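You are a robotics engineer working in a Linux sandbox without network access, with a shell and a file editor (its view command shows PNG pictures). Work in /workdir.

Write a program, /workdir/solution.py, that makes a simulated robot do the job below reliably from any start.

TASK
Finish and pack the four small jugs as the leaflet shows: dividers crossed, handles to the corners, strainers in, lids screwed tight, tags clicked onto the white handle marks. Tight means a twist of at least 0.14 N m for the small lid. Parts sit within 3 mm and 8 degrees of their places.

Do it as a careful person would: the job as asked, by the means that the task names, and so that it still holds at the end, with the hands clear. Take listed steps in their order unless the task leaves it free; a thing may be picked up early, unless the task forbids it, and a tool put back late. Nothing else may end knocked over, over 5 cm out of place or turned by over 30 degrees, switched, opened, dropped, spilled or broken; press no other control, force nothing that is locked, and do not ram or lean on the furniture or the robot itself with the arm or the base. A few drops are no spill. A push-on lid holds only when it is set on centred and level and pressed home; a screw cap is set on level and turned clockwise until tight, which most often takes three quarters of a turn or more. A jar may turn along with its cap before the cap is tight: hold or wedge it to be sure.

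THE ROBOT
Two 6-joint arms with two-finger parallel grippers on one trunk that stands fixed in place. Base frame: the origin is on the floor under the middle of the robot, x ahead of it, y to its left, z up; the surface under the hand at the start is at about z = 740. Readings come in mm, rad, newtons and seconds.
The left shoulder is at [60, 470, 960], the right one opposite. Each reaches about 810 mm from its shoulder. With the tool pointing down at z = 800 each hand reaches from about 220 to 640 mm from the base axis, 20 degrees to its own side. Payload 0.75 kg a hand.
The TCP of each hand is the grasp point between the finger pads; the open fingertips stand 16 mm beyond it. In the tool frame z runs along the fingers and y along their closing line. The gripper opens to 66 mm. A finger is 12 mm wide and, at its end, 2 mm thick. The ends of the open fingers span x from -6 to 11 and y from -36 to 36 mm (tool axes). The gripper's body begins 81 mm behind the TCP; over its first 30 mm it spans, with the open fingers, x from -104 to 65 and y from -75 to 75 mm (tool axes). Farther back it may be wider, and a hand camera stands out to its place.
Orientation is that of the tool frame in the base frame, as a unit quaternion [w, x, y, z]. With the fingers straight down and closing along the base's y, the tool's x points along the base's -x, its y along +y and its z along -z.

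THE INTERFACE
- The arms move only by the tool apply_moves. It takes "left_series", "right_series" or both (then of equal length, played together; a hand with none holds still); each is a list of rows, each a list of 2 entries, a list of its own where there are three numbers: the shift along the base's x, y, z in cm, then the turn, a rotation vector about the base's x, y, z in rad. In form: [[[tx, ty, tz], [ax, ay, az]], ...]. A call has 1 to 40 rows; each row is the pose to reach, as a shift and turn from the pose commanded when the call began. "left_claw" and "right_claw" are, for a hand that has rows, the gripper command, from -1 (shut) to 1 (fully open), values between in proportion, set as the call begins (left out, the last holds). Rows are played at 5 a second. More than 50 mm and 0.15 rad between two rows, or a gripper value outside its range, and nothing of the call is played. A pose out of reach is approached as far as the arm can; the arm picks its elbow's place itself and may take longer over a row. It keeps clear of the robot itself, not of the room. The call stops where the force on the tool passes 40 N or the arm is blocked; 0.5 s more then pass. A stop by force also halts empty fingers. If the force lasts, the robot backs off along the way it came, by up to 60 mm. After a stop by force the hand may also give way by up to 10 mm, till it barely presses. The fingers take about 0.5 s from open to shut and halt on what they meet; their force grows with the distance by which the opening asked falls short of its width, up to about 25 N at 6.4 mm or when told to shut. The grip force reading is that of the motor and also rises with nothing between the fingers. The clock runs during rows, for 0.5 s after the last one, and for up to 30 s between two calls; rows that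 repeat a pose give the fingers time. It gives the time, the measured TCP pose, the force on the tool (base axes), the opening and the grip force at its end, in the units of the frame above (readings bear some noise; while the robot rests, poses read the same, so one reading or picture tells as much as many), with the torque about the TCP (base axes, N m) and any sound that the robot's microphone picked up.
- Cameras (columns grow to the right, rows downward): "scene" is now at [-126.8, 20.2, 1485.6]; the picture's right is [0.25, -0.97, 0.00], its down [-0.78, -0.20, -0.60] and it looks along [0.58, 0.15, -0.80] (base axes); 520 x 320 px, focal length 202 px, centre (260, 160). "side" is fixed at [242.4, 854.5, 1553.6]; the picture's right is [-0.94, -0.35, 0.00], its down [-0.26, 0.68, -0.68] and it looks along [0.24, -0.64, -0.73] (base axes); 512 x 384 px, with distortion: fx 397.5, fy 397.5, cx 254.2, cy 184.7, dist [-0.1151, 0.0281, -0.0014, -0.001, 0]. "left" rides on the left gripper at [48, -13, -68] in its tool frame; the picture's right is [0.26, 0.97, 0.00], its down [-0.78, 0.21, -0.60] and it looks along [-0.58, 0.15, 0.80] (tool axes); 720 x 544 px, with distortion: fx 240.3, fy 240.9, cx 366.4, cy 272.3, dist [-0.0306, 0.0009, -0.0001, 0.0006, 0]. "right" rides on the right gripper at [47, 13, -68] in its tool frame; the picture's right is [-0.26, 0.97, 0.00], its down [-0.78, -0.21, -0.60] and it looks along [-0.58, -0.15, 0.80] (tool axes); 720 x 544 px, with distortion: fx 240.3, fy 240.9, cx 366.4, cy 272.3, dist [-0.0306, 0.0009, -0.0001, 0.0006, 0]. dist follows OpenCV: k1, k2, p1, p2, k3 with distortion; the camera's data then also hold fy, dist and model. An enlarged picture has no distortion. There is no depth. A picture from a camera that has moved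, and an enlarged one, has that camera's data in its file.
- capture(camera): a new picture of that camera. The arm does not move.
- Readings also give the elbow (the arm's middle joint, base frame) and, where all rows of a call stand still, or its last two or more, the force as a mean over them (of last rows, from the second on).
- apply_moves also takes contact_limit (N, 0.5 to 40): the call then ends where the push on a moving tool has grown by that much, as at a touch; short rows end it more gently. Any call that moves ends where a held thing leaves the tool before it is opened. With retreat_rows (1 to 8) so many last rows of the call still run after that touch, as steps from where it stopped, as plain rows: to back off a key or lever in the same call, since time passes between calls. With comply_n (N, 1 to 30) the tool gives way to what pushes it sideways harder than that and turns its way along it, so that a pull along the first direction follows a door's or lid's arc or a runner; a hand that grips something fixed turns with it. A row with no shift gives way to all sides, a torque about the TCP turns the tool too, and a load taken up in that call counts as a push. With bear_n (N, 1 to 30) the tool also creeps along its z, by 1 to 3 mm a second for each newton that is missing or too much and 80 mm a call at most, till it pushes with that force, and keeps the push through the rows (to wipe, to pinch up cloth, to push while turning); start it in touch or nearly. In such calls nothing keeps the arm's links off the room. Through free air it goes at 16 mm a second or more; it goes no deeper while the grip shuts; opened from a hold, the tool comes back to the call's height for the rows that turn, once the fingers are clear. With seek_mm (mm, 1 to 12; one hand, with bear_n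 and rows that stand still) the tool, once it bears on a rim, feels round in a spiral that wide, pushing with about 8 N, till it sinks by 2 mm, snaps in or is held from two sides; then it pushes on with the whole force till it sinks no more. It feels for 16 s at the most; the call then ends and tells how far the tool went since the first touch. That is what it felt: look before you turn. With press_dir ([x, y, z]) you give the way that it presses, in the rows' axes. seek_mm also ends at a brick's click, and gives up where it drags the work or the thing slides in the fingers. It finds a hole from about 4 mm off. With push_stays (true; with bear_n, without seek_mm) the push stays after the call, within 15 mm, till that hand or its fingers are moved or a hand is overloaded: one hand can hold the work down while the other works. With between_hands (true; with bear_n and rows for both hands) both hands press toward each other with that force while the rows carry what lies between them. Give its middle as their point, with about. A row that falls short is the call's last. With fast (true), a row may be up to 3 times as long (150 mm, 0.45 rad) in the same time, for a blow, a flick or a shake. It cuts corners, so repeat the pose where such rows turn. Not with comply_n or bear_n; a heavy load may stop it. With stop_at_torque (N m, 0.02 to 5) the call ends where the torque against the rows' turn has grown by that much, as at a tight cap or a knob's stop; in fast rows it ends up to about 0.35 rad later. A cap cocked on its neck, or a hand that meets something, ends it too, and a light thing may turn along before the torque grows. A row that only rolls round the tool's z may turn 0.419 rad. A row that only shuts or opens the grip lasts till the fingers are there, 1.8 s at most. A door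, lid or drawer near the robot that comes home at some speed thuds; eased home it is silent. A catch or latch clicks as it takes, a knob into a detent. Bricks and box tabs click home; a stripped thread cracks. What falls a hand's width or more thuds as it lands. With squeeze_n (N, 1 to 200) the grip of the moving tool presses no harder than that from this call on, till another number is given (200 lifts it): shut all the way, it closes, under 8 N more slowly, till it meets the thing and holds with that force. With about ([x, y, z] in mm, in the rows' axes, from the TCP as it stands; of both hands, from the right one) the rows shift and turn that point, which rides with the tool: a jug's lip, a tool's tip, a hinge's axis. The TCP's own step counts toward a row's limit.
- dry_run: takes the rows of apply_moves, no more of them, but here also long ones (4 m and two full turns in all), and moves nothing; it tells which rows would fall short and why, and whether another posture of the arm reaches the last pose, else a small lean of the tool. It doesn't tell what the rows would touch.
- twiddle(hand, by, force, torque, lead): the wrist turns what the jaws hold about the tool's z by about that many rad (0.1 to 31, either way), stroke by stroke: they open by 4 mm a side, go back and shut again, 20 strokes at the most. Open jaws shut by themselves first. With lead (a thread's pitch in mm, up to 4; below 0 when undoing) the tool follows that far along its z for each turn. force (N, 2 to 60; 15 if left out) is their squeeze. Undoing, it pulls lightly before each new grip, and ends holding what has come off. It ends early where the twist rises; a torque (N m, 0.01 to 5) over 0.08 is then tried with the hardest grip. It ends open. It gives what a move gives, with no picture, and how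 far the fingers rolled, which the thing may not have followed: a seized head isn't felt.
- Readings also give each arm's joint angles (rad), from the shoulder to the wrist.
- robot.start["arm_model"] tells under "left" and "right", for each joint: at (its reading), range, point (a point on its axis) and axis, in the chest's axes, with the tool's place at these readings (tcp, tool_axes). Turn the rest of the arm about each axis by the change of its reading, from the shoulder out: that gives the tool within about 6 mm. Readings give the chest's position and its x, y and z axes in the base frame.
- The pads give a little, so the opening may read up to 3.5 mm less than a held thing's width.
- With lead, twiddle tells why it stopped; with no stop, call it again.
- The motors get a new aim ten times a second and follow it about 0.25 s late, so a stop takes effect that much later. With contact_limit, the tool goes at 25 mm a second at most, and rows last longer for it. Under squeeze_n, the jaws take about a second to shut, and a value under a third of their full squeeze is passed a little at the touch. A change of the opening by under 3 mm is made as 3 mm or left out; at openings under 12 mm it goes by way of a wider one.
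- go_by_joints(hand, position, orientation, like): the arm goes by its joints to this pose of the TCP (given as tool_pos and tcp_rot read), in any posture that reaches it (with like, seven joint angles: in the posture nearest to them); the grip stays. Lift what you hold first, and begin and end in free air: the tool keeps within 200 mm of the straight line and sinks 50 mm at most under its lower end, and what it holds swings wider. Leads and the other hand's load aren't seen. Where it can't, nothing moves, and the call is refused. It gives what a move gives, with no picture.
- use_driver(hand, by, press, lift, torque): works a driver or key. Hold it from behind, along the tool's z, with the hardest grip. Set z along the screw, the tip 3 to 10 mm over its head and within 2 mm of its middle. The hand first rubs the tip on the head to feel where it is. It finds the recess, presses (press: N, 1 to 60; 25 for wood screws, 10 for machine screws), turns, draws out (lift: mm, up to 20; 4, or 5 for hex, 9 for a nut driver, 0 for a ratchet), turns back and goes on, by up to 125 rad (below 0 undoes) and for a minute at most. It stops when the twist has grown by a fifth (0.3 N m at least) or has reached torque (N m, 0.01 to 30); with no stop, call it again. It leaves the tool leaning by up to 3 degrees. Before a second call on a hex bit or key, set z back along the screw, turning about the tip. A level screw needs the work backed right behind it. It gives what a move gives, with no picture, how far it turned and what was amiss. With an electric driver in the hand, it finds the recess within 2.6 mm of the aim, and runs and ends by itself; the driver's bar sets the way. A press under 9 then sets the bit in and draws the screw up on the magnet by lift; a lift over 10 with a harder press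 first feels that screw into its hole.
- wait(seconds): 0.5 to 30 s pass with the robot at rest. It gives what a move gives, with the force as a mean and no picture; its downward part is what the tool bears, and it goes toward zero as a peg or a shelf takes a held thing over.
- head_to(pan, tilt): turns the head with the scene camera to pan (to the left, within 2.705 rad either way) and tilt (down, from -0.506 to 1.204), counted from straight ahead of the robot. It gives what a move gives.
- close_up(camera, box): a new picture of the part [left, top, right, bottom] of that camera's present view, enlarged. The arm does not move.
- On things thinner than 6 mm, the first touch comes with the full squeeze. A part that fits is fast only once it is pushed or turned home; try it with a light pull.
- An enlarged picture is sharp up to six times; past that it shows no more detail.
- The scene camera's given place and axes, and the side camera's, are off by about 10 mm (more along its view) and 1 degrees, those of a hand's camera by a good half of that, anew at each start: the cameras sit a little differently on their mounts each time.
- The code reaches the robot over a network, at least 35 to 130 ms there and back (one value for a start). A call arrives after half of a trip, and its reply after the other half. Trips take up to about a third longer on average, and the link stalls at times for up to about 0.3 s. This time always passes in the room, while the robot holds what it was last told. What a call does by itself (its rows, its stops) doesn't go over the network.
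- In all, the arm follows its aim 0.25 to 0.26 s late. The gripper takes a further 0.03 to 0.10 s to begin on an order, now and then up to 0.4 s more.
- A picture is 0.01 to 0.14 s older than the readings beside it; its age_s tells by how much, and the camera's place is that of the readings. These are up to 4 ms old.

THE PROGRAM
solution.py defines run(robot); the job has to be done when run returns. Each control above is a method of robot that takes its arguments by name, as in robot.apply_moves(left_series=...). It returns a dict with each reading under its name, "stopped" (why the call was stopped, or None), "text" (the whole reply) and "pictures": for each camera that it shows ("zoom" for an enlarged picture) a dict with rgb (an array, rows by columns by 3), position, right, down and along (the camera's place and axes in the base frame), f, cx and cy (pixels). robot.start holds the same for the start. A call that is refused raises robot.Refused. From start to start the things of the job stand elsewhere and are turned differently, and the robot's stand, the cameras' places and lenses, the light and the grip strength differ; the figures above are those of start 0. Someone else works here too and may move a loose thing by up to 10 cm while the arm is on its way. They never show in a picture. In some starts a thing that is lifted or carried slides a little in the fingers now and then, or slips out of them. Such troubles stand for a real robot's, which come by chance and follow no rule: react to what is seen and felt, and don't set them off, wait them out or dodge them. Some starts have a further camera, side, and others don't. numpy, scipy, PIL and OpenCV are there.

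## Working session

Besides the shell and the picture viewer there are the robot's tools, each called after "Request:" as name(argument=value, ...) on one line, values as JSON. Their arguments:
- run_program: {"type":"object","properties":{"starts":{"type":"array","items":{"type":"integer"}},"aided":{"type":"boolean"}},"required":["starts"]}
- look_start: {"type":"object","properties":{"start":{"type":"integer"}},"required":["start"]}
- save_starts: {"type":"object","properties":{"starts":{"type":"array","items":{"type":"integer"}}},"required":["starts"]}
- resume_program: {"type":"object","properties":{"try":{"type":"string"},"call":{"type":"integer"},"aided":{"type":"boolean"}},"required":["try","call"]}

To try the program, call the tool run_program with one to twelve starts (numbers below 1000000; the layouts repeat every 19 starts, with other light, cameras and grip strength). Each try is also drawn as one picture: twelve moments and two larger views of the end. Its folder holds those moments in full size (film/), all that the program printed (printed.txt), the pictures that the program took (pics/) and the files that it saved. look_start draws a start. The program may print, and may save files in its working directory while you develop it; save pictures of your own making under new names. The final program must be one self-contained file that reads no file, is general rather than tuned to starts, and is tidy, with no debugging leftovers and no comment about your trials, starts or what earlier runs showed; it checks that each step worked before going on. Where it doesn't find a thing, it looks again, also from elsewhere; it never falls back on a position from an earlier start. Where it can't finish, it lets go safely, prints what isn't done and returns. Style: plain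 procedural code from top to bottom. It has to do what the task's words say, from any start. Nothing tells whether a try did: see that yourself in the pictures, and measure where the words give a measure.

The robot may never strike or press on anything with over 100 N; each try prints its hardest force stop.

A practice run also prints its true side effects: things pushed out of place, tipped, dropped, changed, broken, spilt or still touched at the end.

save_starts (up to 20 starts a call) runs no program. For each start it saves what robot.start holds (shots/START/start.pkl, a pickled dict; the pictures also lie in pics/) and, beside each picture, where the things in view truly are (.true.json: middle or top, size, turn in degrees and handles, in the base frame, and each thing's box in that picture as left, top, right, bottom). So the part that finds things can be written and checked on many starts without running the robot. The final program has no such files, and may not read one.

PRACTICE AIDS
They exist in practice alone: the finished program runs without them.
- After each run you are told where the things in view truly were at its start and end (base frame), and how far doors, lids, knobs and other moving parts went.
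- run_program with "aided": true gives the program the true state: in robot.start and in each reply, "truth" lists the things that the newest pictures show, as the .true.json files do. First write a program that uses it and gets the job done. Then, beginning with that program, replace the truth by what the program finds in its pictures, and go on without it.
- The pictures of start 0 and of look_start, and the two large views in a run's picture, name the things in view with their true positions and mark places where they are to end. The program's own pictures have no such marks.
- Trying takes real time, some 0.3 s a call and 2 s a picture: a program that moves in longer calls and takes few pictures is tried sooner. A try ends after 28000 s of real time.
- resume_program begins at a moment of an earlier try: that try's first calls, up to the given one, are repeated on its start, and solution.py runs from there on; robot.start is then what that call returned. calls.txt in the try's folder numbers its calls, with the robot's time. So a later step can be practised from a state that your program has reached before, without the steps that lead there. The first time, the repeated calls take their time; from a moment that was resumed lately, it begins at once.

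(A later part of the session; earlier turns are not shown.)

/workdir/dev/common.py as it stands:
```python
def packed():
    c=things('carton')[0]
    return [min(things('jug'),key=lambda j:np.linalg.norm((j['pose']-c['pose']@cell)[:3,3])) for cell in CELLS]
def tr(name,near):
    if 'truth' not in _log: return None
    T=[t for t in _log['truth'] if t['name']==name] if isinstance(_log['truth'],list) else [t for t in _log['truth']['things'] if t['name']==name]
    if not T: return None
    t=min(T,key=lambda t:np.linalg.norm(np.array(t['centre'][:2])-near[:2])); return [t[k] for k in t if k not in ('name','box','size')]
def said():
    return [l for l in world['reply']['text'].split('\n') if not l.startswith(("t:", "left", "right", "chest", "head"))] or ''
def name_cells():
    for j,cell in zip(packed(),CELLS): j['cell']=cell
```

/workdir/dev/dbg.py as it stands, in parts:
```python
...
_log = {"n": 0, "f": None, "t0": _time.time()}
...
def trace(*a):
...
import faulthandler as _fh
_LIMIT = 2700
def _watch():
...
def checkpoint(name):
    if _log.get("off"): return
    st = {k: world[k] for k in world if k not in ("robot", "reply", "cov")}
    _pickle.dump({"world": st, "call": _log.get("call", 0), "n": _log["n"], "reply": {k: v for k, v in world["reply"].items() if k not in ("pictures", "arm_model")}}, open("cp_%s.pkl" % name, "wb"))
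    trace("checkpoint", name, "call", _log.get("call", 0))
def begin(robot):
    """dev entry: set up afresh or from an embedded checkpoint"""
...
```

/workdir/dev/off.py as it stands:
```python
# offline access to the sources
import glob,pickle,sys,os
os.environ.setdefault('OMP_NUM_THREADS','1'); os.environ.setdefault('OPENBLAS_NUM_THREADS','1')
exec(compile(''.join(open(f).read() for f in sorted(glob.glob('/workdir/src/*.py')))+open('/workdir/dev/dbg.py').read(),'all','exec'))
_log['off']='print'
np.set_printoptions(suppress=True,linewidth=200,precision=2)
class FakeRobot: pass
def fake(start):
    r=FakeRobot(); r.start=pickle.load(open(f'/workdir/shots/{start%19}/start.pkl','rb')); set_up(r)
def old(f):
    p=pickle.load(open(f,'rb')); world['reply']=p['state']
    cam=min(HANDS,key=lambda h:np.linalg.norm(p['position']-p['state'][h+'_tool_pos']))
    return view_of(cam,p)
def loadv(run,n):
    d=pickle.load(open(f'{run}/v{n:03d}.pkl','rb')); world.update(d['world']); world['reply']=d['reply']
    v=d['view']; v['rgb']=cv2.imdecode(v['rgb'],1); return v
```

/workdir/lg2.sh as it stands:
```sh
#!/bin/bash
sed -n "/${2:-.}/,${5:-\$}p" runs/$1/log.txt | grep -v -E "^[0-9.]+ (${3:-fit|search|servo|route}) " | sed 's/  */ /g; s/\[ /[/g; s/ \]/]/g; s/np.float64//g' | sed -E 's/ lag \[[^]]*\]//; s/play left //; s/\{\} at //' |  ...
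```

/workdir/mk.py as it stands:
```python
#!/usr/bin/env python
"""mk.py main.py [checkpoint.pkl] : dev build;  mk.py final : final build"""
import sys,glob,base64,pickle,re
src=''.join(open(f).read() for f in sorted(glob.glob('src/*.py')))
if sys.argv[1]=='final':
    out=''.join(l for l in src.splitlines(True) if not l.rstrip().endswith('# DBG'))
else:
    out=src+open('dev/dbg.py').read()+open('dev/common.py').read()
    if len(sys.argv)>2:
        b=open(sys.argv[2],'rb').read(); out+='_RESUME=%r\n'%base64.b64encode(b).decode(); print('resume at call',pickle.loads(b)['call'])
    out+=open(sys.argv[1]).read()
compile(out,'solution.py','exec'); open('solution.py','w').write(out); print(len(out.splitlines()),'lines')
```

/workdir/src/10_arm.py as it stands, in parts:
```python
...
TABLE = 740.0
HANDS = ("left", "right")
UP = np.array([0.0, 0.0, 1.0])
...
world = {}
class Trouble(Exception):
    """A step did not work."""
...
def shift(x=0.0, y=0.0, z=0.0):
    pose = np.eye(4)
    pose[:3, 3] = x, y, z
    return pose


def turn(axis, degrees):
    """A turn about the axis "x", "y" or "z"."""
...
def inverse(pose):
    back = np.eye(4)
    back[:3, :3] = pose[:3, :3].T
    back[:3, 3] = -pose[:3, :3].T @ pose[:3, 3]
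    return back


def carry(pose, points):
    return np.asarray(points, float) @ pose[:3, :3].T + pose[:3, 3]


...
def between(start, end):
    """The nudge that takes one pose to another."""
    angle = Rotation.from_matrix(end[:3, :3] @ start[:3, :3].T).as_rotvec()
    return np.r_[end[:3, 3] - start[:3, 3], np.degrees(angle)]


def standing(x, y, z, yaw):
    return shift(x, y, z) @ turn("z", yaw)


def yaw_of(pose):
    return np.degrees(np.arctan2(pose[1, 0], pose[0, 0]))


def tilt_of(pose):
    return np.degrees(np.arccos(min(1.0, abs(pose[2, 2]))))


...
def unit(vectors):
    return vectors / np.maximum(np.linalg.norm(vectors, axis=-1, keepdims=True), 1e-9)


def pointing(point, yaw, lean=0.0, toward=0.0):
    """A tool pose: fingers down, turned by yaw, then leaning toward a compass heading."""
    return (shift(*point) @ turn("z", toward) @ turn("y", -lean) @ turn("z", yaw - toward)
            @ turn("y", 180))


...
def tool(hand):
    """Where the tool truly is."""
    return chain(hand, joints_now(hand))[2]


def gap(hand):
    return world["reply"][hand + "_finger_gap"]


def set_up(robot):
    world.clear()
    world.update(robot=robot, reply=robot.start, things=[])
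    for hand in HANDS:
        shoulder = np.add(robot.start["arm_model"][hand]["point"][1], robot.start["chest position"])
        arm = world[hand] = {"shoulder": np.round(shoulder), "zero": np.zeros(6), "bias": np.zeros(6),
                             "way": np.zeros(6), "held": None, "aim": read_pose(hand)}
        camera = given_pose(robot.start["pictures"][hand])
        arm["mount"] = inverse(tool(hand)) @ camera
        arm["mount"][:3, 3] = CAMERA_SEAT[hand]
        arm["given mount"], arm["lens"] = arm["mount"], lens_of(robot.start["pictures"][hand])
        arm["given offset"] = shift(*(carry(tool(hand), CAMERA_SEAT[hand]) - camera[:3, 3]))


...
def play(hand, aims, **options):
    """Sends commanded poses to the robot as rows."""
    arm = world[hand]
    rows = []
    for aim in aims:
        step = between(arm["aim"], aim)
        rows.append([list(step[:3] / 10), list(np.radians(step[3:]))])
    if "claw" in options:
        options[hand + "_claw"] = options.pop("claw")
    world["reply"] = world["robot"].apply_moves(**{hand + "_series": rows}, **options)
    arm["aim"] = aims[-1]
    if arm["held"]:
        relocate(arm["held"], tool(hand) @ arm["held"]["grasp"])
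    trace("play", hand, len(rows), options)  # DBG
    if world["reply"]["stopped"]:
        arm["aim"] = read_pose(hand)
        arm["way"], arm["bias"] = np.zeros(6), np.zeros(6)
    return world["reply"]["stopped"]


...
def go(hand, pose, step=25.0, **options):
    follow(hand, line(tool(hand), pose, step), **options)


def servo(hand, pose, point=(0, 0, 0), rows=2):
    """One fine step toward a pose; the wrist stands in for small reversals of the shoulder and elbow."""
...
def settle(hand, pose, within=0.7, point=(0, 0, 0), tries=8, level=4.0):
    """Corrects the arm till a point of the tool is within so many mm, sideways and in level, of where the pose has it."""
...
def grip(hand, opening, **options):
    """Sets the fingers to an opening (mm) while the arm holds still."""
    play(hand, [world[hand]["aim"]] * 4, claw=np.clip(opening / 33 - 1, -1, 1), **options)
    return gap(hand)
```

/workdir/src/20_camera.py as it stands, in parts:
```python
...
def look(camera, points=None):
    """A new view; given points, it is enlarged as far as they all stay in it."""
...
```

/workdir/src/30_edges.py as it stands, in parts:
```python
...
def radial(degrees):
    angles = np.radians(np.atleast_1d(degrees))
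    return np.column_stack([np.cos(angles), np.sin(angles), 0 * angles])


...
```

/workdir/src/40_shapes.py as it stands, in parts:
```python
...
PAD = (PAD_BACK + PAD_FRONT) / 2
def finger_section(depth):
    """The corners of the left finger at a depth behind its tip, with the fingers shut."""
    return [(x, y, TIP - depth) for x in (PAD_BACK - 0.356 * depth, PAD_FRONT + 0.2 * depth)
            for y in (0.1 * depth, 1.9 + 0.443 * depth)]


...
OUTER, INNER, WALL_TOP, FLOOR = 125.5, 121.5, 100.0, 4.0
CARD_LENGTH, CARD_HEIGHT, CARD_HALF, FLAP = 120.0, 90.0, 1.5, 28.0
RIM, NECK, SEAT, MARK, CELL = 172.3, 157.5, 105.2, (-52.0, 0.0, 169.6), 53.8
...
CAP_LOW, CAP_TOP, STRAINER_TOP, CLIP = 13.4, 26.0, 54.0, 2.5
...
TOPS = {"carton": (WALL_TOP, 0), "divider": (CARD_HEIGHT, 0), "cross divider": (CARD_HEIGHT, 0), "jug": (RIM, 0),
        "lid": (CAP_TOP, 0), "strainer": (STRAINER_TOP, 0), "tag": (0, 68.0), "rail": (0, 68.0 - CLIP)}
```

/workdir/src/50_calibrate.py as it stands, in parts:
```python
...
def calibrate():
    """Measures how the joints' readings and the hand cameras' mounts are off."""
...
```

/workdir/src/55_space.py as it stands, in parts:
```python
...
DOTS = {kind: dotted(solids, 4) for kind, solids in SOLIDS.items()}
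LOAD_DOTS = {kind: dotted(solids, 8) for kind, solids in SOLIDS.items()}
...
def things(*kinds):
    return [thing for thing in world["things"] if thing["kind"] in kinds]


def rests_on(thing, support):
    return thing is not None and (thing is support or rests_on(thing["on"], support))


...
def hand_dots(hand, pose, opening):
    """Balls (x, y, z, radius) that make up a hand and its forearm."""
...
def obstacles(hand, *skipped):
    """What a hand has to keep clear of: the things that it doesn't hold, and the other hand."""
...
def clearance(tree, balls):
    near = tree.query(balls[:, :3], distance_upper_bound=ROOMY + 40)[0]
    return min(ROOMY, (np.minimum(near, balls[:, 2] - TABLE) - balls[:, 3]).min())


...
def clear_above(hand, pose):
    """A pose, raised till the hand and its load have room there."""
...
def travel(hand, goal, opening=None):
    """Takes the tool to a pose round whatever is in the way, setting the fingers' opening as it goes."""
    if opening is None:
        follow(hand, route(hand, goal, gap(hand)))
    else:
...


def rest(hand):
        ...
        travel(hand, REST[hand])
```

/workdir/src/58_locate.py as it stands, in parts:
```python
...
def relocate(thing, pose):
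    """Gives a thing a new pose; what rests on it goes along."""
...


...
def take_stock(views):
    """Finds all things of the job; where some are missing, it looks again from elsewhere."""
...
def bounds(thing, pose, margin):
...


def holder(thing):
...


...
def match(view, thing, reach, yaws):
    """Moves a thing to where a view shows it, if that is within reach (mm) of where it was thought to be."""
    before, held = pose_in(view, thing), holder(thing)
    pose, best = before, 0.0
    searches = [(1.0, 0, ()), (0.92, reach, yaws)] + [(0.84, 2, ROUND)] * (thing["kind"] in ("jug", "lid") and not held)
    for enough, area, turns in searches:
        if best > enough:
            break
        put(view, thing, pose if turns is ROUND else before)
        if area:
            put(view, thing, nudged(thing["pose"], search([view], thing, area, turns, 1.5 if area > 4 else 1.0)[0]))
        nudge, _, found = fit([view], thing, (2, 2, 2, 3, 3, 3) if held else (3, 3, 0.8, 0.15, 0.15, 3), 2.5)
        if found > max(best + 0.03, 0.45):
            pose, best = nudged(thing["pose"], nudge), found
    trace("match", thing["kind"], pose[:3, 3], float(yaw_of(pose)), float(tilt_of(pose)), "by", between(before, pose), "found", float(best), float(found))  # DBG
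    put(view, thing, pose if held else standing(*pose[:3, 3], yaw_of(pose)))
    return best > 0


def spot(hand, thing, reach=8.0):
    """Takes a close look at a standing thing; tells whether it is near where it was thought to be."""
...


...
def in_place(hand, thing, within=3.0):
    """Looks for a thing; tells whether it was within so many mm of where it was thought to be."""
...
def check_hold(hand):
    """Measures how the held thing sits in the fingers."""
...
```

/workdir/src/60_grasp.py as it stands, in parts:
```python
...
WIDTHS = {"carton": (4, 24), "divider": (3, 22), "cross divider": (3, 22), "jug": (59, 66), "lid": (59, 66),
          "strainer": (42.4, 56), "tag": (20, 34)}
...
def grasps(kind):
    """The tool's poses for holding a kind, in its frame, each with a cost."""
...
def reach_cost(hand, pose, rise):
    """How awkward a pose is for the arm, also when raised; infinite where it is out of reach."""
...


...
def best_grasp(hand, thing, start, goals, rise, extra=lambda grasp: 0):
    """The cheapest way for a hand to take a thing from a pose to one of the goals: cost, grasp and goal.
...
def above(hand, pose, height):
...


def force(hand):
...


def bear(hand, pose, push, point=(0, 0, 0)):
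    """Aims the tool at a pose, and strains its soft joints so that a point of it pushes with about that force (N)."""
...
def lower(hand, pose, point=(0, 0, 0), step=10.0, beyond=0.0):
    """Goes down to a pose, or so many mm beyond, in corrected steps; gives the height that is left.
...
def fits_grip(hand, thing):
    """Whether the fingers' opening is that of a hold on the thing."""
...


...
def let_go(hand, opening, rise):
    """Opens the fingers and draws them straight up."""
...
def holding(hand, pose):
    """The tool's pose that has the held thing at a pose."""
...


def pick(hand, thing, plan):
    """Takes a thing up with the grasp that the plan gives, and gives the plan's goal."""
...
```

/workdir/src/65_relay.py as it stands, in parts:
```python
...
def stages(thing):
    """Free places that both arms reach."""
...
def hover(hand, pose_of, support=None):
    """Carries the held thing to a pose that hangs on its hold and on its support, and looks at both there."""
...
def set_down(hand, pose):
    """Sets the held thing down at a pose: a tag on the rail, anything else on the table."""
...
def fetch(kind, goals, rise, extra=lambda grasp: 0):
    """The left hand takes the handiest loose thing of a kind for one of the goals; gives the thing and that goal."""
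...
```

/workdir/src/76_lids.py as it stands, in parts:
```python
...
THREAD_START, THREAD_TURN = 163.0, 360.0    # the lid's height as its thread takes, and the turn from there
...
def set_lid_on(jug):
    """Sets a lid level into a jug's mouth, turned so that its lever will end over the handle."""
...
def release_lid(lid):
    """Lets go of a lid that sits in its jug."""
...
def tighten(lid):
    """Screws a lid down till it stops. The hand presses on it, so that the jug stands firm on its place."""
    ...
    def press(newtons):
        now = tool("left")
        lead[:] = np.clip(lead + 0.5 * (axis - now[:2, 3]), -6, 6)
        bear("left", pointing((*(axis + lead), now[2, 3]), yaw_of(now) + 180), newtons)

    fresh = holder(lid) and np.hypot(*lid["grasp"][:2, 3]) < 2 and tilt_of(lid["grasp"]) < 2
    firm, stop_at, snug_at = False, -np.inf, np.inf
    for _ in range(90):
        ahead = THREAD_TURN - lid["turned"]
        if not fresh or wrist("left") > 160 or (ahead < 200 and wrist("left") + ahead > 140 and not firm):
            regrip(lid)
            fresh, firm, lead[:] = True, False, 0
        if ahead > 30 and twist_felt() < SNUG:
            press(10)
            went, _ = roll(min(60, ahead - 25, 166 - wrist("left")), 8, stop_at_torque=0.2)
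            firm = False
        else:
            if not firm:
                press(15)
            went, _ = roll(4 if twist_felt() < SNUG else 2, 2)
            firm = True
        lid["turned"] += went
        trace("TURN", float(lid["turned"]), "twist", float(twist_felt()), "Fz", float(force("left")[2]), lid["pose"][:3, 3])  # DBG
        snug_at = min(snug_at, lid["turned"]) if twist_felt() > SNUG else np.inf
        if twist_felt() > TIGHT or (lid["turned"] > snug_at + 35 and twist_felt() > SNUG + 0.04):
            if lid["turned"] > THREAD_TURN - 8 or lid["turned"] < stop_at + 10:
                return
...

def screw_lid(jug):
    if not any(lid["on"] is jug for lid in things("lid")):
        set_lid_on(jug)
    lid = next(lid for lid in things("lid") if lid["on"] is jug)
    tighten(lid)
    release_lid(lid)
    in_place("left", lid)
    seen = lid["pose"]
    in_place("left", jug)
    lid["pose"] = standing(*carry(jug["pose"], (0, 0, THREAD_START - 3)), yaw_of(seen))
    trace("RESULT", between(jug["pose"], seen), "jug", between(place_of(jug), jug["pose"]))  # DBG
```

```bash
cd /workdir
cat > src/68_carton.py <<'E'


# ---------------------------------------------------------------- the carton

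# The cells in the order of filling, farthest from the left arm first, as places in the carton.
CELLS = [standing(CELL * x, CELL * y, FLOOR, np.degrees(np.arctan2(-y, -x))) for x, y in ((1, -1), (1, 1), (-1, -1), (-1, 1))]
FARTHEST = 562.0                # from the left shoulder to a jug whose lid the upright tool reaches


def the_carton():
    return things("carton")[0]


def overreach(pose):
    """By how much a cell of the carton at this pose is too far away."""
    return max(np.linalg.norm((pose @ cell)[:2, 3] - world["left"]["shoulder"][:2]) for cell in CELLS) - FARTHEST


def pulls(carton):
    """Short, free shifts of the carton toward the left arm, the best first."""
    others = cKDTree(np.concatenate([carry(thing["pose"], DOTS[thing["kind"]]) for thing in world["things"]
                                     if not rests_on(thing, carton)]))
    walls = carry(carton["pose"], LOAD_DOTS["carton"])

    def cost(way):
        over, length = overreach(shift(*way) @ carton["pose"]), np.linalg.norm(way)
        return length + 5 * max(0, over + 10) + 100 * (over > 0) + 60 * (length > 45)

    ways = sorted((length * way for length in range(14, 170, 6) for way in radial(range(90, 200, 10))), key=cost)
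    return [way for way in ways[:120] if min(others.query(walls + share * way)[0].min() for share in (0.5, 1)) > 14]


def draw_carton_near():
    """Slides the carton toward the left arm by its wall, if a cell is out of that arm's reach."""
    carton = the_carton()

    def plan():
        for way in pulls(carton)[:12:3]:
            def off_centre(grasp):
                return abs(np.cross(unit(way), (carton["pose"] @ grasp)[:3, 3] - carton["pose"][:3, 3])[2]) / 15

            best = best_grasp("left", carton, carton["pose"], [shift(*way) @ carton["pose"]], 50, off_centre)
            if best[0] < np.inf:
                return best
        return np.inf, None, None

    for _ in range(2):
        if world["left"]["held"] or overreach(carton["pose"]) < 0 or plan()[0] == np.inf:
            return
        goal, height = pick("left", carton, plan), carton["pose"][2, 3]
        go("left", holding("left", goal), 6)
        relocate(carton, shift(z=height - carton["pose"][2, 3]) @ carton["pose"])
        let_go("left", 20, 90)
        in_place("left", carton)
        trace("PULLED", between(goal, carton["pose"]), float(overreach(carton["pose"])))  # DBG


def place_of(thing):
    """Where a jug or a divider is to stand."""
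    return the_carton()["pose"] @ thing["cell"]


def plan_in_carton(thing):
    return best_grasp("left", thing, thing["pose"], [place_of(thing)], WALL_TOP + 8 if thing["on"] is None else 12)


def release_in_carton(thing):
    relocate(thing, shift(z=place_of(thing)[2, 3] - thing["pose"][2, 3]) @ thing["pose"])
    thing["on"] = the_carton()
    let_go("left", WIDTHS[thing["kind"]][1], 85)


def stand(thing):
    """Lets the held jug or divider down on its place from just above it."""
    foot = thing["grasp"][:3, 3]
    servo("left", holding("left", place_of(thing) @ shift(1, 0, 10)), foot)
    settle("left", holding("left", place_of(thing) @ shift(z=5)), 0.8, foot, 10, 3.5)
    trace("LEFT", between(place_of(thing), thing["pose"]))  # DBG
    release_in_carton(thing)


def off_place(thing):
    """Looks from above at a jug or a divider in the carton; gives how far it is off, 8 degrees counting as 3 mm."""
    beside, _, height = np.hypot(*(tool("left") - thing["pose"])[:2, 3]), *(tool("left") - thing["pose"])[1:3, 3]
    if beside > 70 or height < TOPS[thing["kind"]][0] + 45:
        cost, grasp, _ = plan_in_carton(thing)
        if cost == np.inf:
            raise Trouble("a %s in the carton is out of reach" % thing["kind"])
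        travel("left", above("left", thing["pose"] @ grasp, 85), WIDTHS[thing["kind"]][1])
    in_place("left", the_carton())
    in_place("left", thing)
    off = inverse(place_of(thing)) @ thing["pose"]
    trace("OFF", thing["kind"], off[:3, 3], float(yaw_of(off)))  # DBG
    return max(np.hypot(*off[:2, 3]), np.hypot(*(off @ shift(-20))[:2, 3] + (20, 0)), abs(yaw_of(off)) * 3 / 8)


def centre(thing, within):
    """Measures how a jug or a divider stands in the carton, and sets it right where it is off."""
    for attempt in range(5):
        if not holder(thing):
            if off_place(thing) < within + (2.8 - within) * attempt / 4:
                return
            pick("left", thing, lambda: plan_in_carton(thing))
            go("left", above("left", tool("left"), 12), 4)
        check_hold("left")
        stand(thing)
    raise Trouble("a %s does not stay on its place" % thing["kind"])
E
python - <<'E'
s=open('/workdir/src/68_carton.py').read()
s=s.replace('''    beside, _, height = np.hypot(*(tool("left") - thing["pose"])[:2, 3]), *(tool("left") - thing["pose"])[1:3, 3]
    if beside > 70 or height < TOPS[thing["kind"]][0] + 45:''','''    away = (tool("left") - thing["pose"])[:3, 3]
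    if np.hypot(*away[:2]) > 70 or away[2] < TOPS[thing["kind"]][0] + 45:''')
open('/workdir/src/68_carton.py','w').write(s)
E
cat > src/70_dividers.py <<'E'


# ---------------------------------------------------------------- dividers

def divider_cells(divider):
    first = -90 if divider["kind"] == "divider" else 0
    return [standing(0, 0, FLOOR, first + flip) for flip in (0, 180)]


def fetch_divider(divider):
    """The right hand takes a divider by one end and passes it to the left one, which holds it near its middle."""
    meetings = [standing(340, 30, 885, yaw) for yaw in (90, -90)]

    def by_near_end(grasp):
        pads = carry(grasp, (PAD, 0, 4))
        return 0 if abs(pads[0]) > 90 and carry(divider["pose"], pads)[1] < divider["pose"][1, 3] else np.inf

    def left_plan():
        places = [the_carton()["pose"] @ cell for cell in divider_cells(divider)]
        return best_grasp("left", divider, divider["pose"], places, 110)

    if not holder(divider):
        pick("right", divider, lambda: best_grasp("right", divider, divider["pose"], meetings, 0, by_near_end))
        go("right", above("right", tool("right"), 30), 10)
    hover("right", lambda: min(meetings, key=lambda pose: holding("right", pose)[1, 3]))
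    place = pick("left", divider, left_plan)
    divider["cell"] = min(divider_cells(divider), key=lambda cell: np.abs(the_carton()["pose"] @ cell - place).sum())
    let_go("right", 24, 45)
    rest("right")


def insert_divider(divider):
    """One lower corner goes in first and is set against its wall; then the other one follows."""
    corner, rim = shift(CARD_LENGTH), WALL_TOP - FLOOR

    def posed(along, height, tilt):
        return place_of(divider) @ shift(along, 0, height) @ corner @ turn("y", tilt) @ inverse(corner)

    for _ in range(3):
        hover("left", lambda: posed(-5, rim + 25, 4), the_carton())
        foot = divider["grasp"][:3, 3]
        settle("left", holding("left", posed(-5, rim + 10, 4)), 1.2, foot)
        lower("left", holding("left", posed(-5, rim - 8, 4)), foot)
        settle("left", holding("left", posed(1.5, rim - 10, 4)), 1.0, foot, 3)
        servo("left", holding("left", posed(1.5, rim - 12, 2)), foot)
        servo("left", holding("left", posed(1.5, rim - 14, 0)), foot)
        look("left")  # DBG
        left = lower("left", holding("left", posed(0, 0, 0)), foot, 14, 6)
        check_hold("left")
        trace("LEFT", float(left), between(place_of(divider), divider["pose"]))  # DBG
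        if max(left, (divider["pose"] - place_of(divider))[2, 3]) < 6 and tilt_of(divider["pose"]) < 4:
            release_in_carton(divider)
            return
        go("left", above("left", tool("left"), rim + 25 - left), 10)
    raise Trouble("a divider does not go down into the carton")


def put_divider(divider):
    if divider["on"] is None:
        if holder(divider) != "left":
            fetch_divider(divider)
        insert_divider(divider)
    centre(divider, 2.4)
E
cat > src/72_jugs.py <<'E'


# ---------------------------------------------------------------- jugs

def jug_in(cell):
    return next((jug for jug in things("jug") if jug["on"] and jug["cell"] is cell), None)


def insert_jug(cell):
    """Takes the handiest loose jug and lets it down into a cell, with its handle to the corner."""
    rim, jug = WALL_TOP - FLOOR, world["left"]["held"]
    if jug is None:
        loose = [jug for jug in things("jug") if jug["on"] is None]
        for jug in loose:
            jug["cell"] = cell
        jug = min(loose, key=lambda jug: plan_in_carton(jug)[0])
        pick("left", jug, lambda: plan_in_carton(jug))
        go("left", above("left", tool("left"), 30), 8)
        check_hold("left")
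    hover("left", lambda: place_of(jug) @ shift(3.5, 0, rim + 22), the_carton())
    foot = jug["grasp"][:3, 3]
    settle("left", holding("left", place_of(jug) @ shift(3.5, 0, rim + 8)), 2.0, foot)
    if lower("left", holding("left", place_of(jug) @ shift(3.5, 0, 20)), foot, 16) > 12:
        raise Trouble("a jug does not go down into its cell")
    check_hold("left")
    spot("left", the_carton())
    stand(jug)


def put_jug(cell):
    if jug_in(cell) is None:
        insert_jug(cell)
    centre(jug_in(cell), 2.0)
E
cat > src/74_strainers.py <<'E'


# ---------------------------------------------------------------- strainers

def part_of(jug, kind):
    return next((part for part in things(kind) if part["on"] is jug), None)


def insert_strainer(jug):
    """The strainer's body is led into the neck; its flange is let go just over the rim."""
    strainer, goal = fetch("strainer", lambda: [jug["pose"] @ standing(0, 0, SEAT + 33, yaw) for yaw in range(0, 360, 30)], 35)
    yaw = yaw_of(inverse(jug["pose"]) @ goal)

    def posed(z):
        return jug["pose"] @ standing(0, 0, z, yaw)

    for _ in range(3):
        hover("left", lambda: posed(RIM + 14), jug)
        foot = strainer["grasp"][:3, 3]
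        release = RIM + 4 - carry(inverse(strainer["grasp"]), finger_section(0))[:, 2].min()
        settle("left", holding("left", posed(NECK + 10)), 1.0, foot, level=7)
        left = lower("left", holding("left", posed(release)), foot)
        trace("LEFT", float(left), between(posed(release), strainer["pose"]))  # DBG
        if left < 12:
            let_go("left", 52, 45)
            strainer["pose"], strainer["on"] = posed(SEAT), jug
            return
        go("left", above("left", tool("left"), 25), 8)
    raise Trouble("a strainer does not go into its jug")


def put_strainer(cell):
    jug = jug_in(cell)
    if part_of(jug, "strainer") is None:
        insert_strainer(jug)
    strainer = part_of(jug, "strainer")
    in_place("left", jug)
    seat = strainer["pose"]
    seen = spot("left", strainer)
    trace("RESULT", between(seat, strainer["pose"]), float(seen))  # DBG
    off, strainer["pose"] = between(seat, strainer["pose"]), seat
    if not seen or np.linalg.norm(off[:3]) > 4:
        raise Trouble("a strainer does not sit in its jug")
E
python - <<'E'
s=open('/workdir/src/76_lids.py').read()
s=s.replace('''        bear("left", pointing((*(axis + lead), now[2, 3]), yaw_of(now) + 180), newtons)''','''        bear("left", pointing((*(axis + lead), now[2, 3]), yaw_of(now) + 180), -newtons * UP)''')
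s=s.replace("press(10)","press(7)").replace("press(15)","press(10)")
old=s[s.index("def screw_lid"):]
new='''def put_lid(cell):
    jug = jug_in(cell)
    if part_of(jug, "lid") is None:
        draw_carton_near()
        set_lid_on(jug)
    lid = part_of(jug, "lid")
    if not lid.get("tight"):
        tighten(lid)
        release_lid(lid)
        in_place("left", lid)
        seen = lid["pose"]
        in_place("left", jug)
        trace("RESULT", between(jug["pose"], seen), "jug", between(place_of(jug), jug["pose"]))  # DBG
        lid["pose"], lid["tight"] = standing(*carry(jug["pose"], (0, 0, THREAD_START - 3)), yaw_of(seen)), True
    centre(jug, 2.2)
'''
s=s.replace(old,new); open('/workdir/src/76_lids.py','w').write(s)

s=open('/workdir/src/10_arm.py').read()
s=s.replace('''    world.update(robot=robot, reply=robot.start, things=[])''','''    world.update(robot=robot, reply=robot.start, things=[], snapped=False)''')
s=s.replace('''    arm["aim"] = aims[-1]
''','''    arm["aim"] = aims[-1]
    world["snapped"] = world.get("snapped") or "snap" in world["reply"]["text"]
''')
open('/workdir/src/10_arm.py','w').write(s)

s=open('/workdir/src/58_locate.py').read()
s=s.replace('''    """Moves a thing to where a view shows it, if that is within reach (mm) of where it was thought to be."""''','''    """Moves a thing to where a view shows it within reach (mm); gives the share of its outline found, or 0."""''')
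s=s.replace("    return best > 0\n","    return best\n")
open('/workdir/src/58_locate.py','w').write(s)
E
cat > src/78_tags.py <<'E'


# ---------------------------------------------------------------- tags

TAG_PLACE = shift(MARK[0], 0, MARK[2] + CLIP)


def snap_on(hand, pose):
    """Pushes the held tag down, harder and harder, till it is heard to snap; then it eases off."""
    world["snapped"], top = False, world[hand]["held"]["grasp"][:3, 3]
    for newtons in (11, 15, 19):
        bear(hand, holding(hand, pose @ shift(z=5)), -newtons * UP, top)
        trace("PUSH", newtons, force(hand), between(pose, world[hand]["held"]["pose"]))  # DBG
        if world["snapped"]:
            break
    bear(hand, tool(hand), -3 * UP, top)
    return world["snapped"]


def hang(hand, tag, support, local):
    """Hangs the held tag astride the rail or a jug's handle; its disc goes down beside that first."""
    def posed(height, aside=0.0):
        return support["pose"] @ local @ shift(0, -aside, height)

    hover(hand, lambda: posed(78, 9), support)
    lower(hand, holding(hand, posed(28, 7)), step=18)
    for lean_on in (1.2, 2.2, 0.4, 3.0):
        if not (check_hold(hand) and spot(hand, support)):
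            raise Trouble("the tag or the %s is not to be seen" % support["kind"])
        legs = carry(tag["grasp"], (0, 0, -14))
        servo(hand, holding(hand, posed(22, 1)), legs)
        settle(hand, holding(hand, posed(18, -lean_on)), 0.9, legs, 4)
        look(hand, bounds(tag, tag["pose"], 10))  # DBG
        if support["kind"] == "rail":
            left = lower(hand, holding(hand, posed(0, -0.6 * lean_on)), legs, 6, 4)
            trace("LEFT", float(left), between(posed(0), tag["pose"]))  # DBG
            if left < 7:
                return
        else:
            servo(hand, holding(hand, posed(12, -0.6 * lean_on)), legs)
            if snap_on(hand, posed(0, -0.4 * lean_on)):
                return
        look(hand, bounds(tag, tag["pose"], 10))  # DBG
        go(hand, holding(hand, posed(30, 3)), 8)
    raise Trouble("a tag does not go on the %s" % support["kind"])


def put_tag():
    """Clicks the handiest tag onto one of the jugs that have none."""
    bare = [jug for jug in things("jug") if part_of(jug, "tag") is None]
    draw_carton_near()
    tag, goal = fetch("tag", lambda: [jug["pose"] @ TAG_PLACE @ shift(z=12) for jug in bare], 20)
    jug = min(bare, key=lambda jug: np.linalg.norm((jug["pose"] @ TAG_PLACE - goal)[:3, 3]))
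    hang("left", tag, jug, TAG_PLACE)
    let_go("left", WIDTHS["tag"][1], 50)
    tag["pose"], tag["on"] = jug["pose"] @ TAG_PLACE, jug
    in_place("left", jug)
    seen = spot("left", tag)
    trace("RESULT", between(jug["pose"] @ TAG_PLACE, tag["pose"]), float(seen), "jug", between(place_of(jug), jug["pose"]))  # DBG
    tag["pose"] = jug["pose"] @ TAG_PLACE
E
cat > src/90_job.py <<'E'


# ---------------------------------------------------------------- the job

def recover():
    """Sees what the hands still hold, lifts them clear, and looks for what they have lost."""
    lost = []
    for hand in HANDS:
        world["reply"] = world["robot"].wait(seconds=0.5)
        thing = world[hand]["held"]
        if thing and not fits_grip(hand, thing):
            world[hand]["held"] = None
            lost.append((hand, thing))
        elif thing and thing["kind"] == "lid" and thing["on"]:
            release_lid(thing)
        elif thing and (thing["kind"] == "carton" or thing["on"]):
            let_go(hand, WIDTHS[thing["kind"]][1], 60)
        if world[hand]["held"] is None and gap(hand) < 20:
            grip(hand, 24)
        go(hand, clear_above(hand, tool(hand)), 10)
    for hand, thing in lost:
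        if thing["on"] is None:
            relocate(thing, standing(*thing["pose"][:2, 3], TABLE + TOPS[thing["kind"]][1], yaw_of(thing["pose"])))
            in_place(hand, thing)


def attempt(step, *arguments):
    """Does a step; after a trouble it puts the arms in order and tries again, three times in all."""
    for tries in range(3):
        try:
            if tries:
                recover()
            return step(*arguments)
        except Trouble as trouble:
            print("Trouble:", trouble)
            trace("TROUBLE", trouble)  # DBG
    raise Trouble("three tries have failed")


def leave():
    """Sets down what the hands hold, and takes them away from the work."""
    for hand in HANDS:
        try:
            thing = world[hand]["held"]
            if thing and stages(thing):
                set_down(hand, stages(thing)[0])
            rest(hand)
        except Trouble as trouble:
            print("Trouble:", trouble)


def steps():
    """The steps of the job in their order: what each one is called, its function and its arguments."""
    def each(name, step):
        return [("%s %d" % (name, k + 1), step, cell) for k, cell in enumerate(CELLS)]

    return ([("finding the parts", lambda: take_stock(calibrate())),
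             ("carton within reach", draw_carton_near),
             ("divider", lambda: put_divider(things("divider")[0])),
             ("cross divider", lambda: put_divider(things("cross divider")[0])),
             ("carton within reach", draw_carton_near)]
            + each("jug", put_jug) + each("strainer", put_strainer) + each("lid", put_lid)
            + each("tag", lambda _: put_tag()) + each("last look at jug", lambda cell: centre(jug_in(cell), 2.0)))


def run(robot):
    set_up(robot)
    to_do = steps()
    try:
        for name, *step in list(to_do):
            attempt(*step)
            to_do.pop(0)
    except (Trouble, robot.Refused) as trouble:
        print("Stopped: %s. Not done: %s." % (trouble, ", ".join(step[0] for step in to_do)))
    leave()
E
cat > dev/full.py <<'E'
import traceback as _tb
def report():
    """true state, where the aid gives it"""
    T=_log.get('truth')
    if T: trace('TRUTH',*[(t['name'][-5:],t['centre'],t['yaw'],t['tilt']) for t in (T if isinstance(T,list) else T['things'])])
def run(robot):
    d=begin(robot); to_do=steps(); first=world.get('step',_FIRST if d else 0)
    if d and 'step' not in world and first>=9:
        name_cells()
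    for j in things('jug'):
        if 'cell' in j: j['cell']=min(CELLS,key=lambda c:np.abs(c-j['cell']).sum())
    try:
        for k,(name,*step) in enumerate(to_do):
            if k<first or k in _SKIP: continue
            if k>=_LAST: break
            trace('STEP',k,name,'real %d'%(_time.time()-_log['t0']),'cpu %d'%_time.process_time())
            attempt(*step); world['step']=k+1; checkpoint('s%02d'%(k+1))
        print('done',int(world['reply']['t']))
    except (Trouble,robot.Refused) as t:
        print('STOPPED at',k,name,t); trace('STOPPED',_tb.format_exc())
    except Exception:
        print('CRASH at',k,name,_tb.format_exc()[-600:]); trace('CRASH',_tb.format_exc()); return
    leave(); trace('END','real %d'%(_time.time()-_log['t0']),'cpu %d'%_time.process_time())
import os as _os
_FIRST,_LAST,_SKIP=13,99,()
E
sed -i 's/^_LIMIT = 2700/_LIMIT = 6000/' dev/dbg.py
python - <<'E'
s=open('/workdir/mk.py').read()
s=s.replace("    if len(sys.argv)>2:\n","    extra=[a for a in sys.argv[2:] if '=' in a]; sys.argv=[a for a in sys.argv if '=' not in a]\n    if len(sys.argv)>2:\n").replace("    out+=open(sys.argv[1]).read()\n","    out+=open(sys.argv[1]).read()+''.join(e+'\\n' for e in extra)\n")
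open('/workdir/mk.py','w').write(s)
E
python mk.py dev/full.py runs/028_start0/cp_str.pkl
```

```text
resume at call 464
2174 lines
```

Request:
resume_program(try="028_start0", call=464, aided=true)

```text
start 0: the program ran to its end; ended at 659 s after 9 calls; force stops 0; side effects: none; picture: runs/037_start0/film.png
truly, at the start (base frame, mm): display carton middle [489.0, 194.0, 790.0], turned -90.0 degrees; card divider middle [535.0, -90.0, 785.0], turned -90.0 degrees; card divider middle [618.0, -72.0, 785.0], turned -99.0 degrees; small jug middle [383.0, 412.0, 826.0], turned -2.0 degrees; tea strainer middle [404.0, 26.0, 767.0], turned -86.0 degrees; small jug middle [353.0, 533.0, 826.0], turned -5.0 degrees; tea strainer middle [407.0, -57.0, 767.0], turned -103.0 degrees; small jug middle [566.0, 418.0, 826.0], turned 19.0 degrees; tea strainer middle [412.0, -131.0, 767.0], turned -92.0 degrees; small jug middle [632.0, 583.0, 826.0], turned -9.0 degrees; tea strainer middle [515.0, -258.0, 767.0], turned -88.0 degrees; small lid middle [311.0, 36.0, 756.0], turned 38.0 degrees; clip tag middle [460.0, -14.0, 780.0], turned -90.0 degrees; small lid middle [311.0, -52.0, 756.0], turned 32.0 degrees; clip tag middle [460.0, -68.0, 780.0], turned -90.0 degrees; small lid middle [312.0, -141.0, 756.0], turned 43.0 degrees
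truly, at the end (base frame, mm): display carton middle [485.0, 194.0, 790.0], turned -90.0 degrees; card divider middle [486.0, 192.0, 789.0], turned -90.0 degrees; card divider middle [486.0, 193.0, 789.0], turned 0.0 degrees; small jug middle [551.0, 121.0, 830.0], turned 136.0 degrees; tea strainer middle [537.0, 136.0, 876.0], turned -158.0 degrees; small jug middle [416.0, 127.0, 830.0], turned 45.0 degrees; tea strainer middle [537.0, 247.0, 876.0], turned -173.0 degrees; small jug middle [552.0, 262.0, 830.0], turned -135.0 degrees; tea strainer middle [431.0, 141.0, 876.0], turned -18.0 degrees; small jug middle [416.0, 262.0, 830.0], turned -45.0 degrees; tea strainer middle [432.0, 248.0, 876.0], turned -46.0 degrees; small lid middle [293.0, 95.0, 756.0], turned 40.0 degrees; clip tag middle [460.0, -14.0, 780.0], turned -90.0 degrees; small lid middle [311.0, -52.0, 756.0], turned 32.0 degrees; clip tag middle [460.0, -68.0, 780.0], turned -90.0 degrees; small lid middle [312.0, -141.0, 756.0], turned 43.0 degrees
Trouble: the left hand could not take a lid
Trouble: the left hand could not take a lid
Trouble: the left hand could not take a lid
STOPPED at 13 lid 1 three tries have failed
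```

```bash
cd /workdir; ./lg2.sh 037_start0 . 'fit|search|servo|route|view' 200 | head -40; cat > /tmp/t.py <<'E'
exec(open('dev/off.py').read()); exec(open('dev/common.py').read())
d=pickle.load(open('runs/028_start0/cp_str.pkl','rb')); world.update(d['world']); world['reply']=d['reply']; name_cells()
c=the_carton(); print(overreach(c['pose']), c['pose'][:3,3]); P=pulls(c); print(len(P),P[:12:3])
for t in world['things']: print(t['kind'],t['pose'][:3,3],t['on'] and t['on']['kind'])
for way in P[:12:3]:
    print(best_grasp('left',c,c['pose'],[shift(*way)@c['pose']],50)[0])
tree=obstacles('left',c)
for g,cost in grasps('carton'):
    r=reach_cost('left',c['pose']@g,35)
    if r<np.inf: print(g[:3,3],round(yaw_of(g)),round(tilt_of(g)),round(r,1),round(min(clearance(tree, hand_dots('left', shift(z=z) @ c['pose']@g, 24)) for z in (0, 25)),1))
E
python /tmp/t.py | head -90
```

```text
635.0 STEP 13 lid 1 real 0 cpu 0
635.0 PLAN lid [314. 40. 740.] inf
635.0 TROUBLE the left hand could not take a lid
641.5 2 [436.23 244.78 987.41] F [0.5, -0.2, -3.6] M [-0.07, -0.14, -0.02] gap 52.00 0.00 
643.5 play right 2 [249.38 -438.55 1024.52] F [2.8, 1.5, -0.3] M [-0.11, 0.08, -0.01] gap 55.90 0.00 
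643.5 PLAN lid [314. 40. 740.] inf
643.5 TROUBLE the left hand could not take a lid
649.1 2 [436.6 244.24 989.62] F [1.0, -0.7, -3.2] M [-0.05, -0.14, 0.02] gap 52.00 0.00 
651.1 play right 2 [249.77 -438.66 1024.9] F [-0.6, -1.0, -1.4] M [-0.07, 0.11, 0.0] gap 55.90 0.10 
651.1 PLAN lid [314. 40. 740.] inf
651.1 TROUBLE the left hand could not take a lid
651.1 STOPPED Traceback (most recent call last):
 File "solution.py", line 2166, in run
 attempt(*step); world['step']=k+1; checkpoint('s%02d'%(k+1))
 ~~~~~~~^^^^^^^
 File "solution.py", line 2041, in attempt
 raise Trouble("three tries have failed")
<run_path>.Trouble: three tries have failed

658.6 16 [260.94 519.52 1080.4] F [3.7, 0.5, 0.2] M [-0.05, -0.17, 0.02] gap 52.00 0.10 
658.6 END real 17 cpu 12
19.144684567422132 [483.44 191.78 742.69]
77 [array([-20.57,  24.51,   0.  ]), array([-16.  ,  27.71,   0.  ]), array([-24.43,  29.11,   0.  ]), array([-22.52,  13.  ,   0.  ])]
carton [483.44 191.78 742.69] None
divider [483.44 191.78 746.69] carton
cross divider [483.44 191.78 746.69] carton
jug [429.71 246.44 745.98] carton
jug [533.93 132.99 746.73] carton
jug [536.98 245.76 746.27] carton
jug [428.63 140.35 746.46] carton
lid [314. -50. 740.] None
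lid [314.  40. 740.] None
lid [ 314. -138.  740.] None
lid [ 312. -276.  740.] None
strainer [535.73 245.69 850.72] jug
strainer [535.06 134.24 851.36] jug
strainer [428.86 140.38 850.99] jug
strainer [431.2  246.73 850.32] jug
rail [456.  -96.  805.5] None
tag [460. -16. 808.] None
tag [458. -70. 808.] None
tag [ 458. -124.  808.] None
tag [ 458. -180.  808.] None
inf
inf
inf
inf
[-123.5   -86.58   96.  ] -90 0 0.0 -1.1
[-123.5   -87.48   96.62] -90 12 0.0 0.4
[-123.5   -85.82   95.2 ] -90 12 0.0 -2.0
[-123.5   -93.42   96.  ] 90 0 0.0 -0.5
[-123.5   -92.52   96.62] 90 12 0.0 -1.0
[-123.5   -94.18   95.2 ] 90 12 0.0 0.7
[-123.5   -56.58   96.  ] -90 0 0.0 -1.6
[-123.5   -57.48   96.62] -90 12 0.0 -2.1
[-123.5   -55.82   95.2 ] -90 12 0.0 -2.2
[-123.5   -63.42   96.  ] 90 0 0.0 -2.1
[-123.5   -62.52   96.62] 90 12 0.0 -1.5
[-123.5   -64.18   95.2 ] 90 12 0.0 -2.4
[-123.5   -26.57   96.  ] -90 0 0.0 -1.3
[-123.5   -27.48   96.62] -90 12 0.0 -1.3
[-123.5   -25.82   95.2 ] -90 12 0.0 -1.6
[-123.5   -33.42   96.  ] 90 0 0.0 -1.6
[-123.5   -32.52   96.62] 90 12 0.0 -1.2
[-123.5   -34.18   95.2 ] 90 12 0.0 -2.1
[-123.5     3.42   96.  ] -90 0 0.0 -1.4
[-123.5     2.52   96.62] -90 12 0.0 -1.4
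[-123.5     4.18   95.2 ] -90 12 0.0 -2.3
[-123.5    -3.42   96.  ] 90 0 0.0 -1.4
[-123.5    -2.52   96.62] 90 12 0.0 -2.1
[-123.5    -4.18   95.2 ] 90 12 0.0 -2.4
[-123.5    33.42   96.  ] -90 0 0.0 -1.4
[-123.5    32.52   96.62] -90 12 0.0 0.7
[-123.5    34.18   95.2 ] -90 12 0.0 -2.4
[-123.5    26.57   96.  ] 90 0 0.0 -1.3
[-123.5    27.48   96.62] 90 12 0.0 -2.0
[-123.5    25.82   95.2 ] 90 12 0.0 -1.6
[-123.5    63.42   96.  ] -90 0 0.0 -1.1
[-123.5    62.52   96.62] -90 12 0.0 -1.3
[-123.5    64.18   95.2 ] -90 12 0.0 -1.7
[-123.5    56.58   96.  ] 90 0 0.0 -1.5
[-123.5    57.48   96.62] 90 12 0.0 -2.1
[-123.5    55.82   95.2 ] 90 12 0.0 -1.4
[-123.5    93.42   96.  ] -90 0 0.0 0.6
[-123.5    92.52   96.62] -90 12 0.0 -2.1
[-123.5    94.18   95.2 ] -90 12 0.0 0.4
[-123.5    86.58   96.  ] 90 0 0.0 -1.5
[-123.5    87.48   96.62] 90 12 0.0 0.3
[-123.5    85.82   95.2 ] 90 12 0.0 -1.5
[-86.58 123.5   96.  ] 180 0 0.0 -1.2
[-87.48 123.5   96.62] 180 12 0.0 0.7
[-85.82 123.5   95.2 ] 180 12 0.0 -1.8
[-93.42 123.5   96.  ] 0 0 0.4 -1.6
[-92.52 123.5   96.62] 0 12 1.2 -0.4
[-94.18 123.5   95.2 ] 0 12 0.0 0.2
[-56.58 123.5   96.  ] 180 0 0.0 -1.5
[-57.48 123.5   96.62] 180 12 0.0 -2.0
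[-55.82 123.5   95.2 ] 180 12 0.0 -1.8
[-63.42 123.5   96.  ] 0 0 0.7 -1.2
[-62.52 123.5   96.62] 0 12 1.4 -1.8
[-64.18 123.5   95.2 ] 0 12 0.0 -2.4
[-26.57 123.5   96.  ] 180 0 0.0 -0.9
[-27.48 123.5   96.62] 180 12 0.0 -1.8
[-25.82 123.5   95.2 ] 180 12 0.0 -1.5
[-33.42 123.5   96.  ] 0 0 0.9 -1.0
[-32.52 123.5   96.62] 0 12 1.5 0.5
[-34.18 123.5   95.2 ] 0 12 0.0 -2.5
[  3.42 123.5   96.  ] 180 0 0.0 -1.8
[  2.52 123.5   96.62] 180 12 0.0 -2.1
[  4.18 123.5   95.2 ] 180 12 0.0 -1.2
[ -3.42 123.5   96.  ] 0 0 1.1 -1.7
```

```bash
cd /workdir; python mk.py dev/full.py runs/028_start0/cp_str.pkl '_SKIP=(13,20)'
```

```text
resume at call 464
2175 lines
```

Request:
resume_program(try="028_start0", call=464, aided=true)

```text
start 0: the program ran to its end; ended at 1087 s after 325 calls; force stops 0; side effects: fin tag is still touched; fin jug is still touched; picture: runs/038_start0/film.png
truly, at the start (base frame, mm): display carton middle [489.0, 194.0, 790.0], turned -90.0 degrees; card divider middle [535.0, -90.0, 785.0], turned -90.0 degrees; card divider middle [618.0, -72.0, 785.0], turned -99.0 degrees; small jug middle [383.0, 412.0, 826.0], turned -2.0 degrees; tea strainer middle [404.0, 26.0, 767.0], turned -86.0 degrees; small jug middle [353.0, 533.0, 826.0], turned -5.0 degrees; tea strainer middle [407.0, -57.0, 767.0], turned -103.0 degrees; small jug middle [566.0, 418.0, 826.0], turned 19.0 degrees; tea strainer middle [412.0, -131.0, 767.0], turned -92.0 degrees; small jug middle [632.0, 583.0, 826.0], turned -9.0 degrees; tea strainer middle [515.0, -258.0, 767.0], turned -88.0 degrees; small lid middle [311.0, 36.0, 756.0], turned 38.0 degrees; clip tag middle [460.0, -14.0, 780.0], turned -90.0 degrees; small lid middle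 [311.0, -52.0, 756.0], turned 32.0 degrees; clip tag middle [460.0, -68.0, 780.0], turned -90.0 degrees; small lid middle [312.0, -141.0, 756.0], turned 43.0 degrees
truly, at the end (base frame, mm): display carton middle [491.0, 207.0, 790.0], turned -91.0 degrees; card divider middle [493.0, 211.0, 789.0], turned -80.0 degrees; card divider middle [493.0, 212.0, 790.0], turned -14.0 degrees; small jug middle [563.0, 137.0, 830.0], turned 131.0 degrees; tea strainer middle [550.0, 153.0, 876.0], turned -163.0 degrees; small jug middle [439.0, 131.0, 830.0], turned 37.0 degrees; tea strainer middle [544.0, 260.0, 876.0], turned -173.0 degrees; small jug middle [559.0, 274.0, 830.0], turned -135.0 degrees; tea strainer middle [483.0, 115.0, 849.0], turned -21.0 degrees; small jug middle [428.0, 49.0, 951.0], turned 97.0 degrees; tea strainer middle [426.0, 34.0, 901.0], turned 99.0 degrees; small lid middle [503.0, 86.0, 876.0], turned 37.0 degrees; clip tag middle [430.0, -21.0, 924.0], turned 106.0 degrees; small lid middle [550.0, 265.0, 920.0], turned -135.0 degrees; clip tag middle [460.0, -68.0, 780.0], turned -90.0 degrees; small lid middle [426.0, -2.0, 876.0], turned 96.0 degrees
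Trouble: the tag or the jug is not to be seen
Trouble: a jug is not where it was put
Trouble: a jug is not where it was put
STOPPED at 17 tag 1 three tries have failed
Trouble: the tag is not in the hand
```

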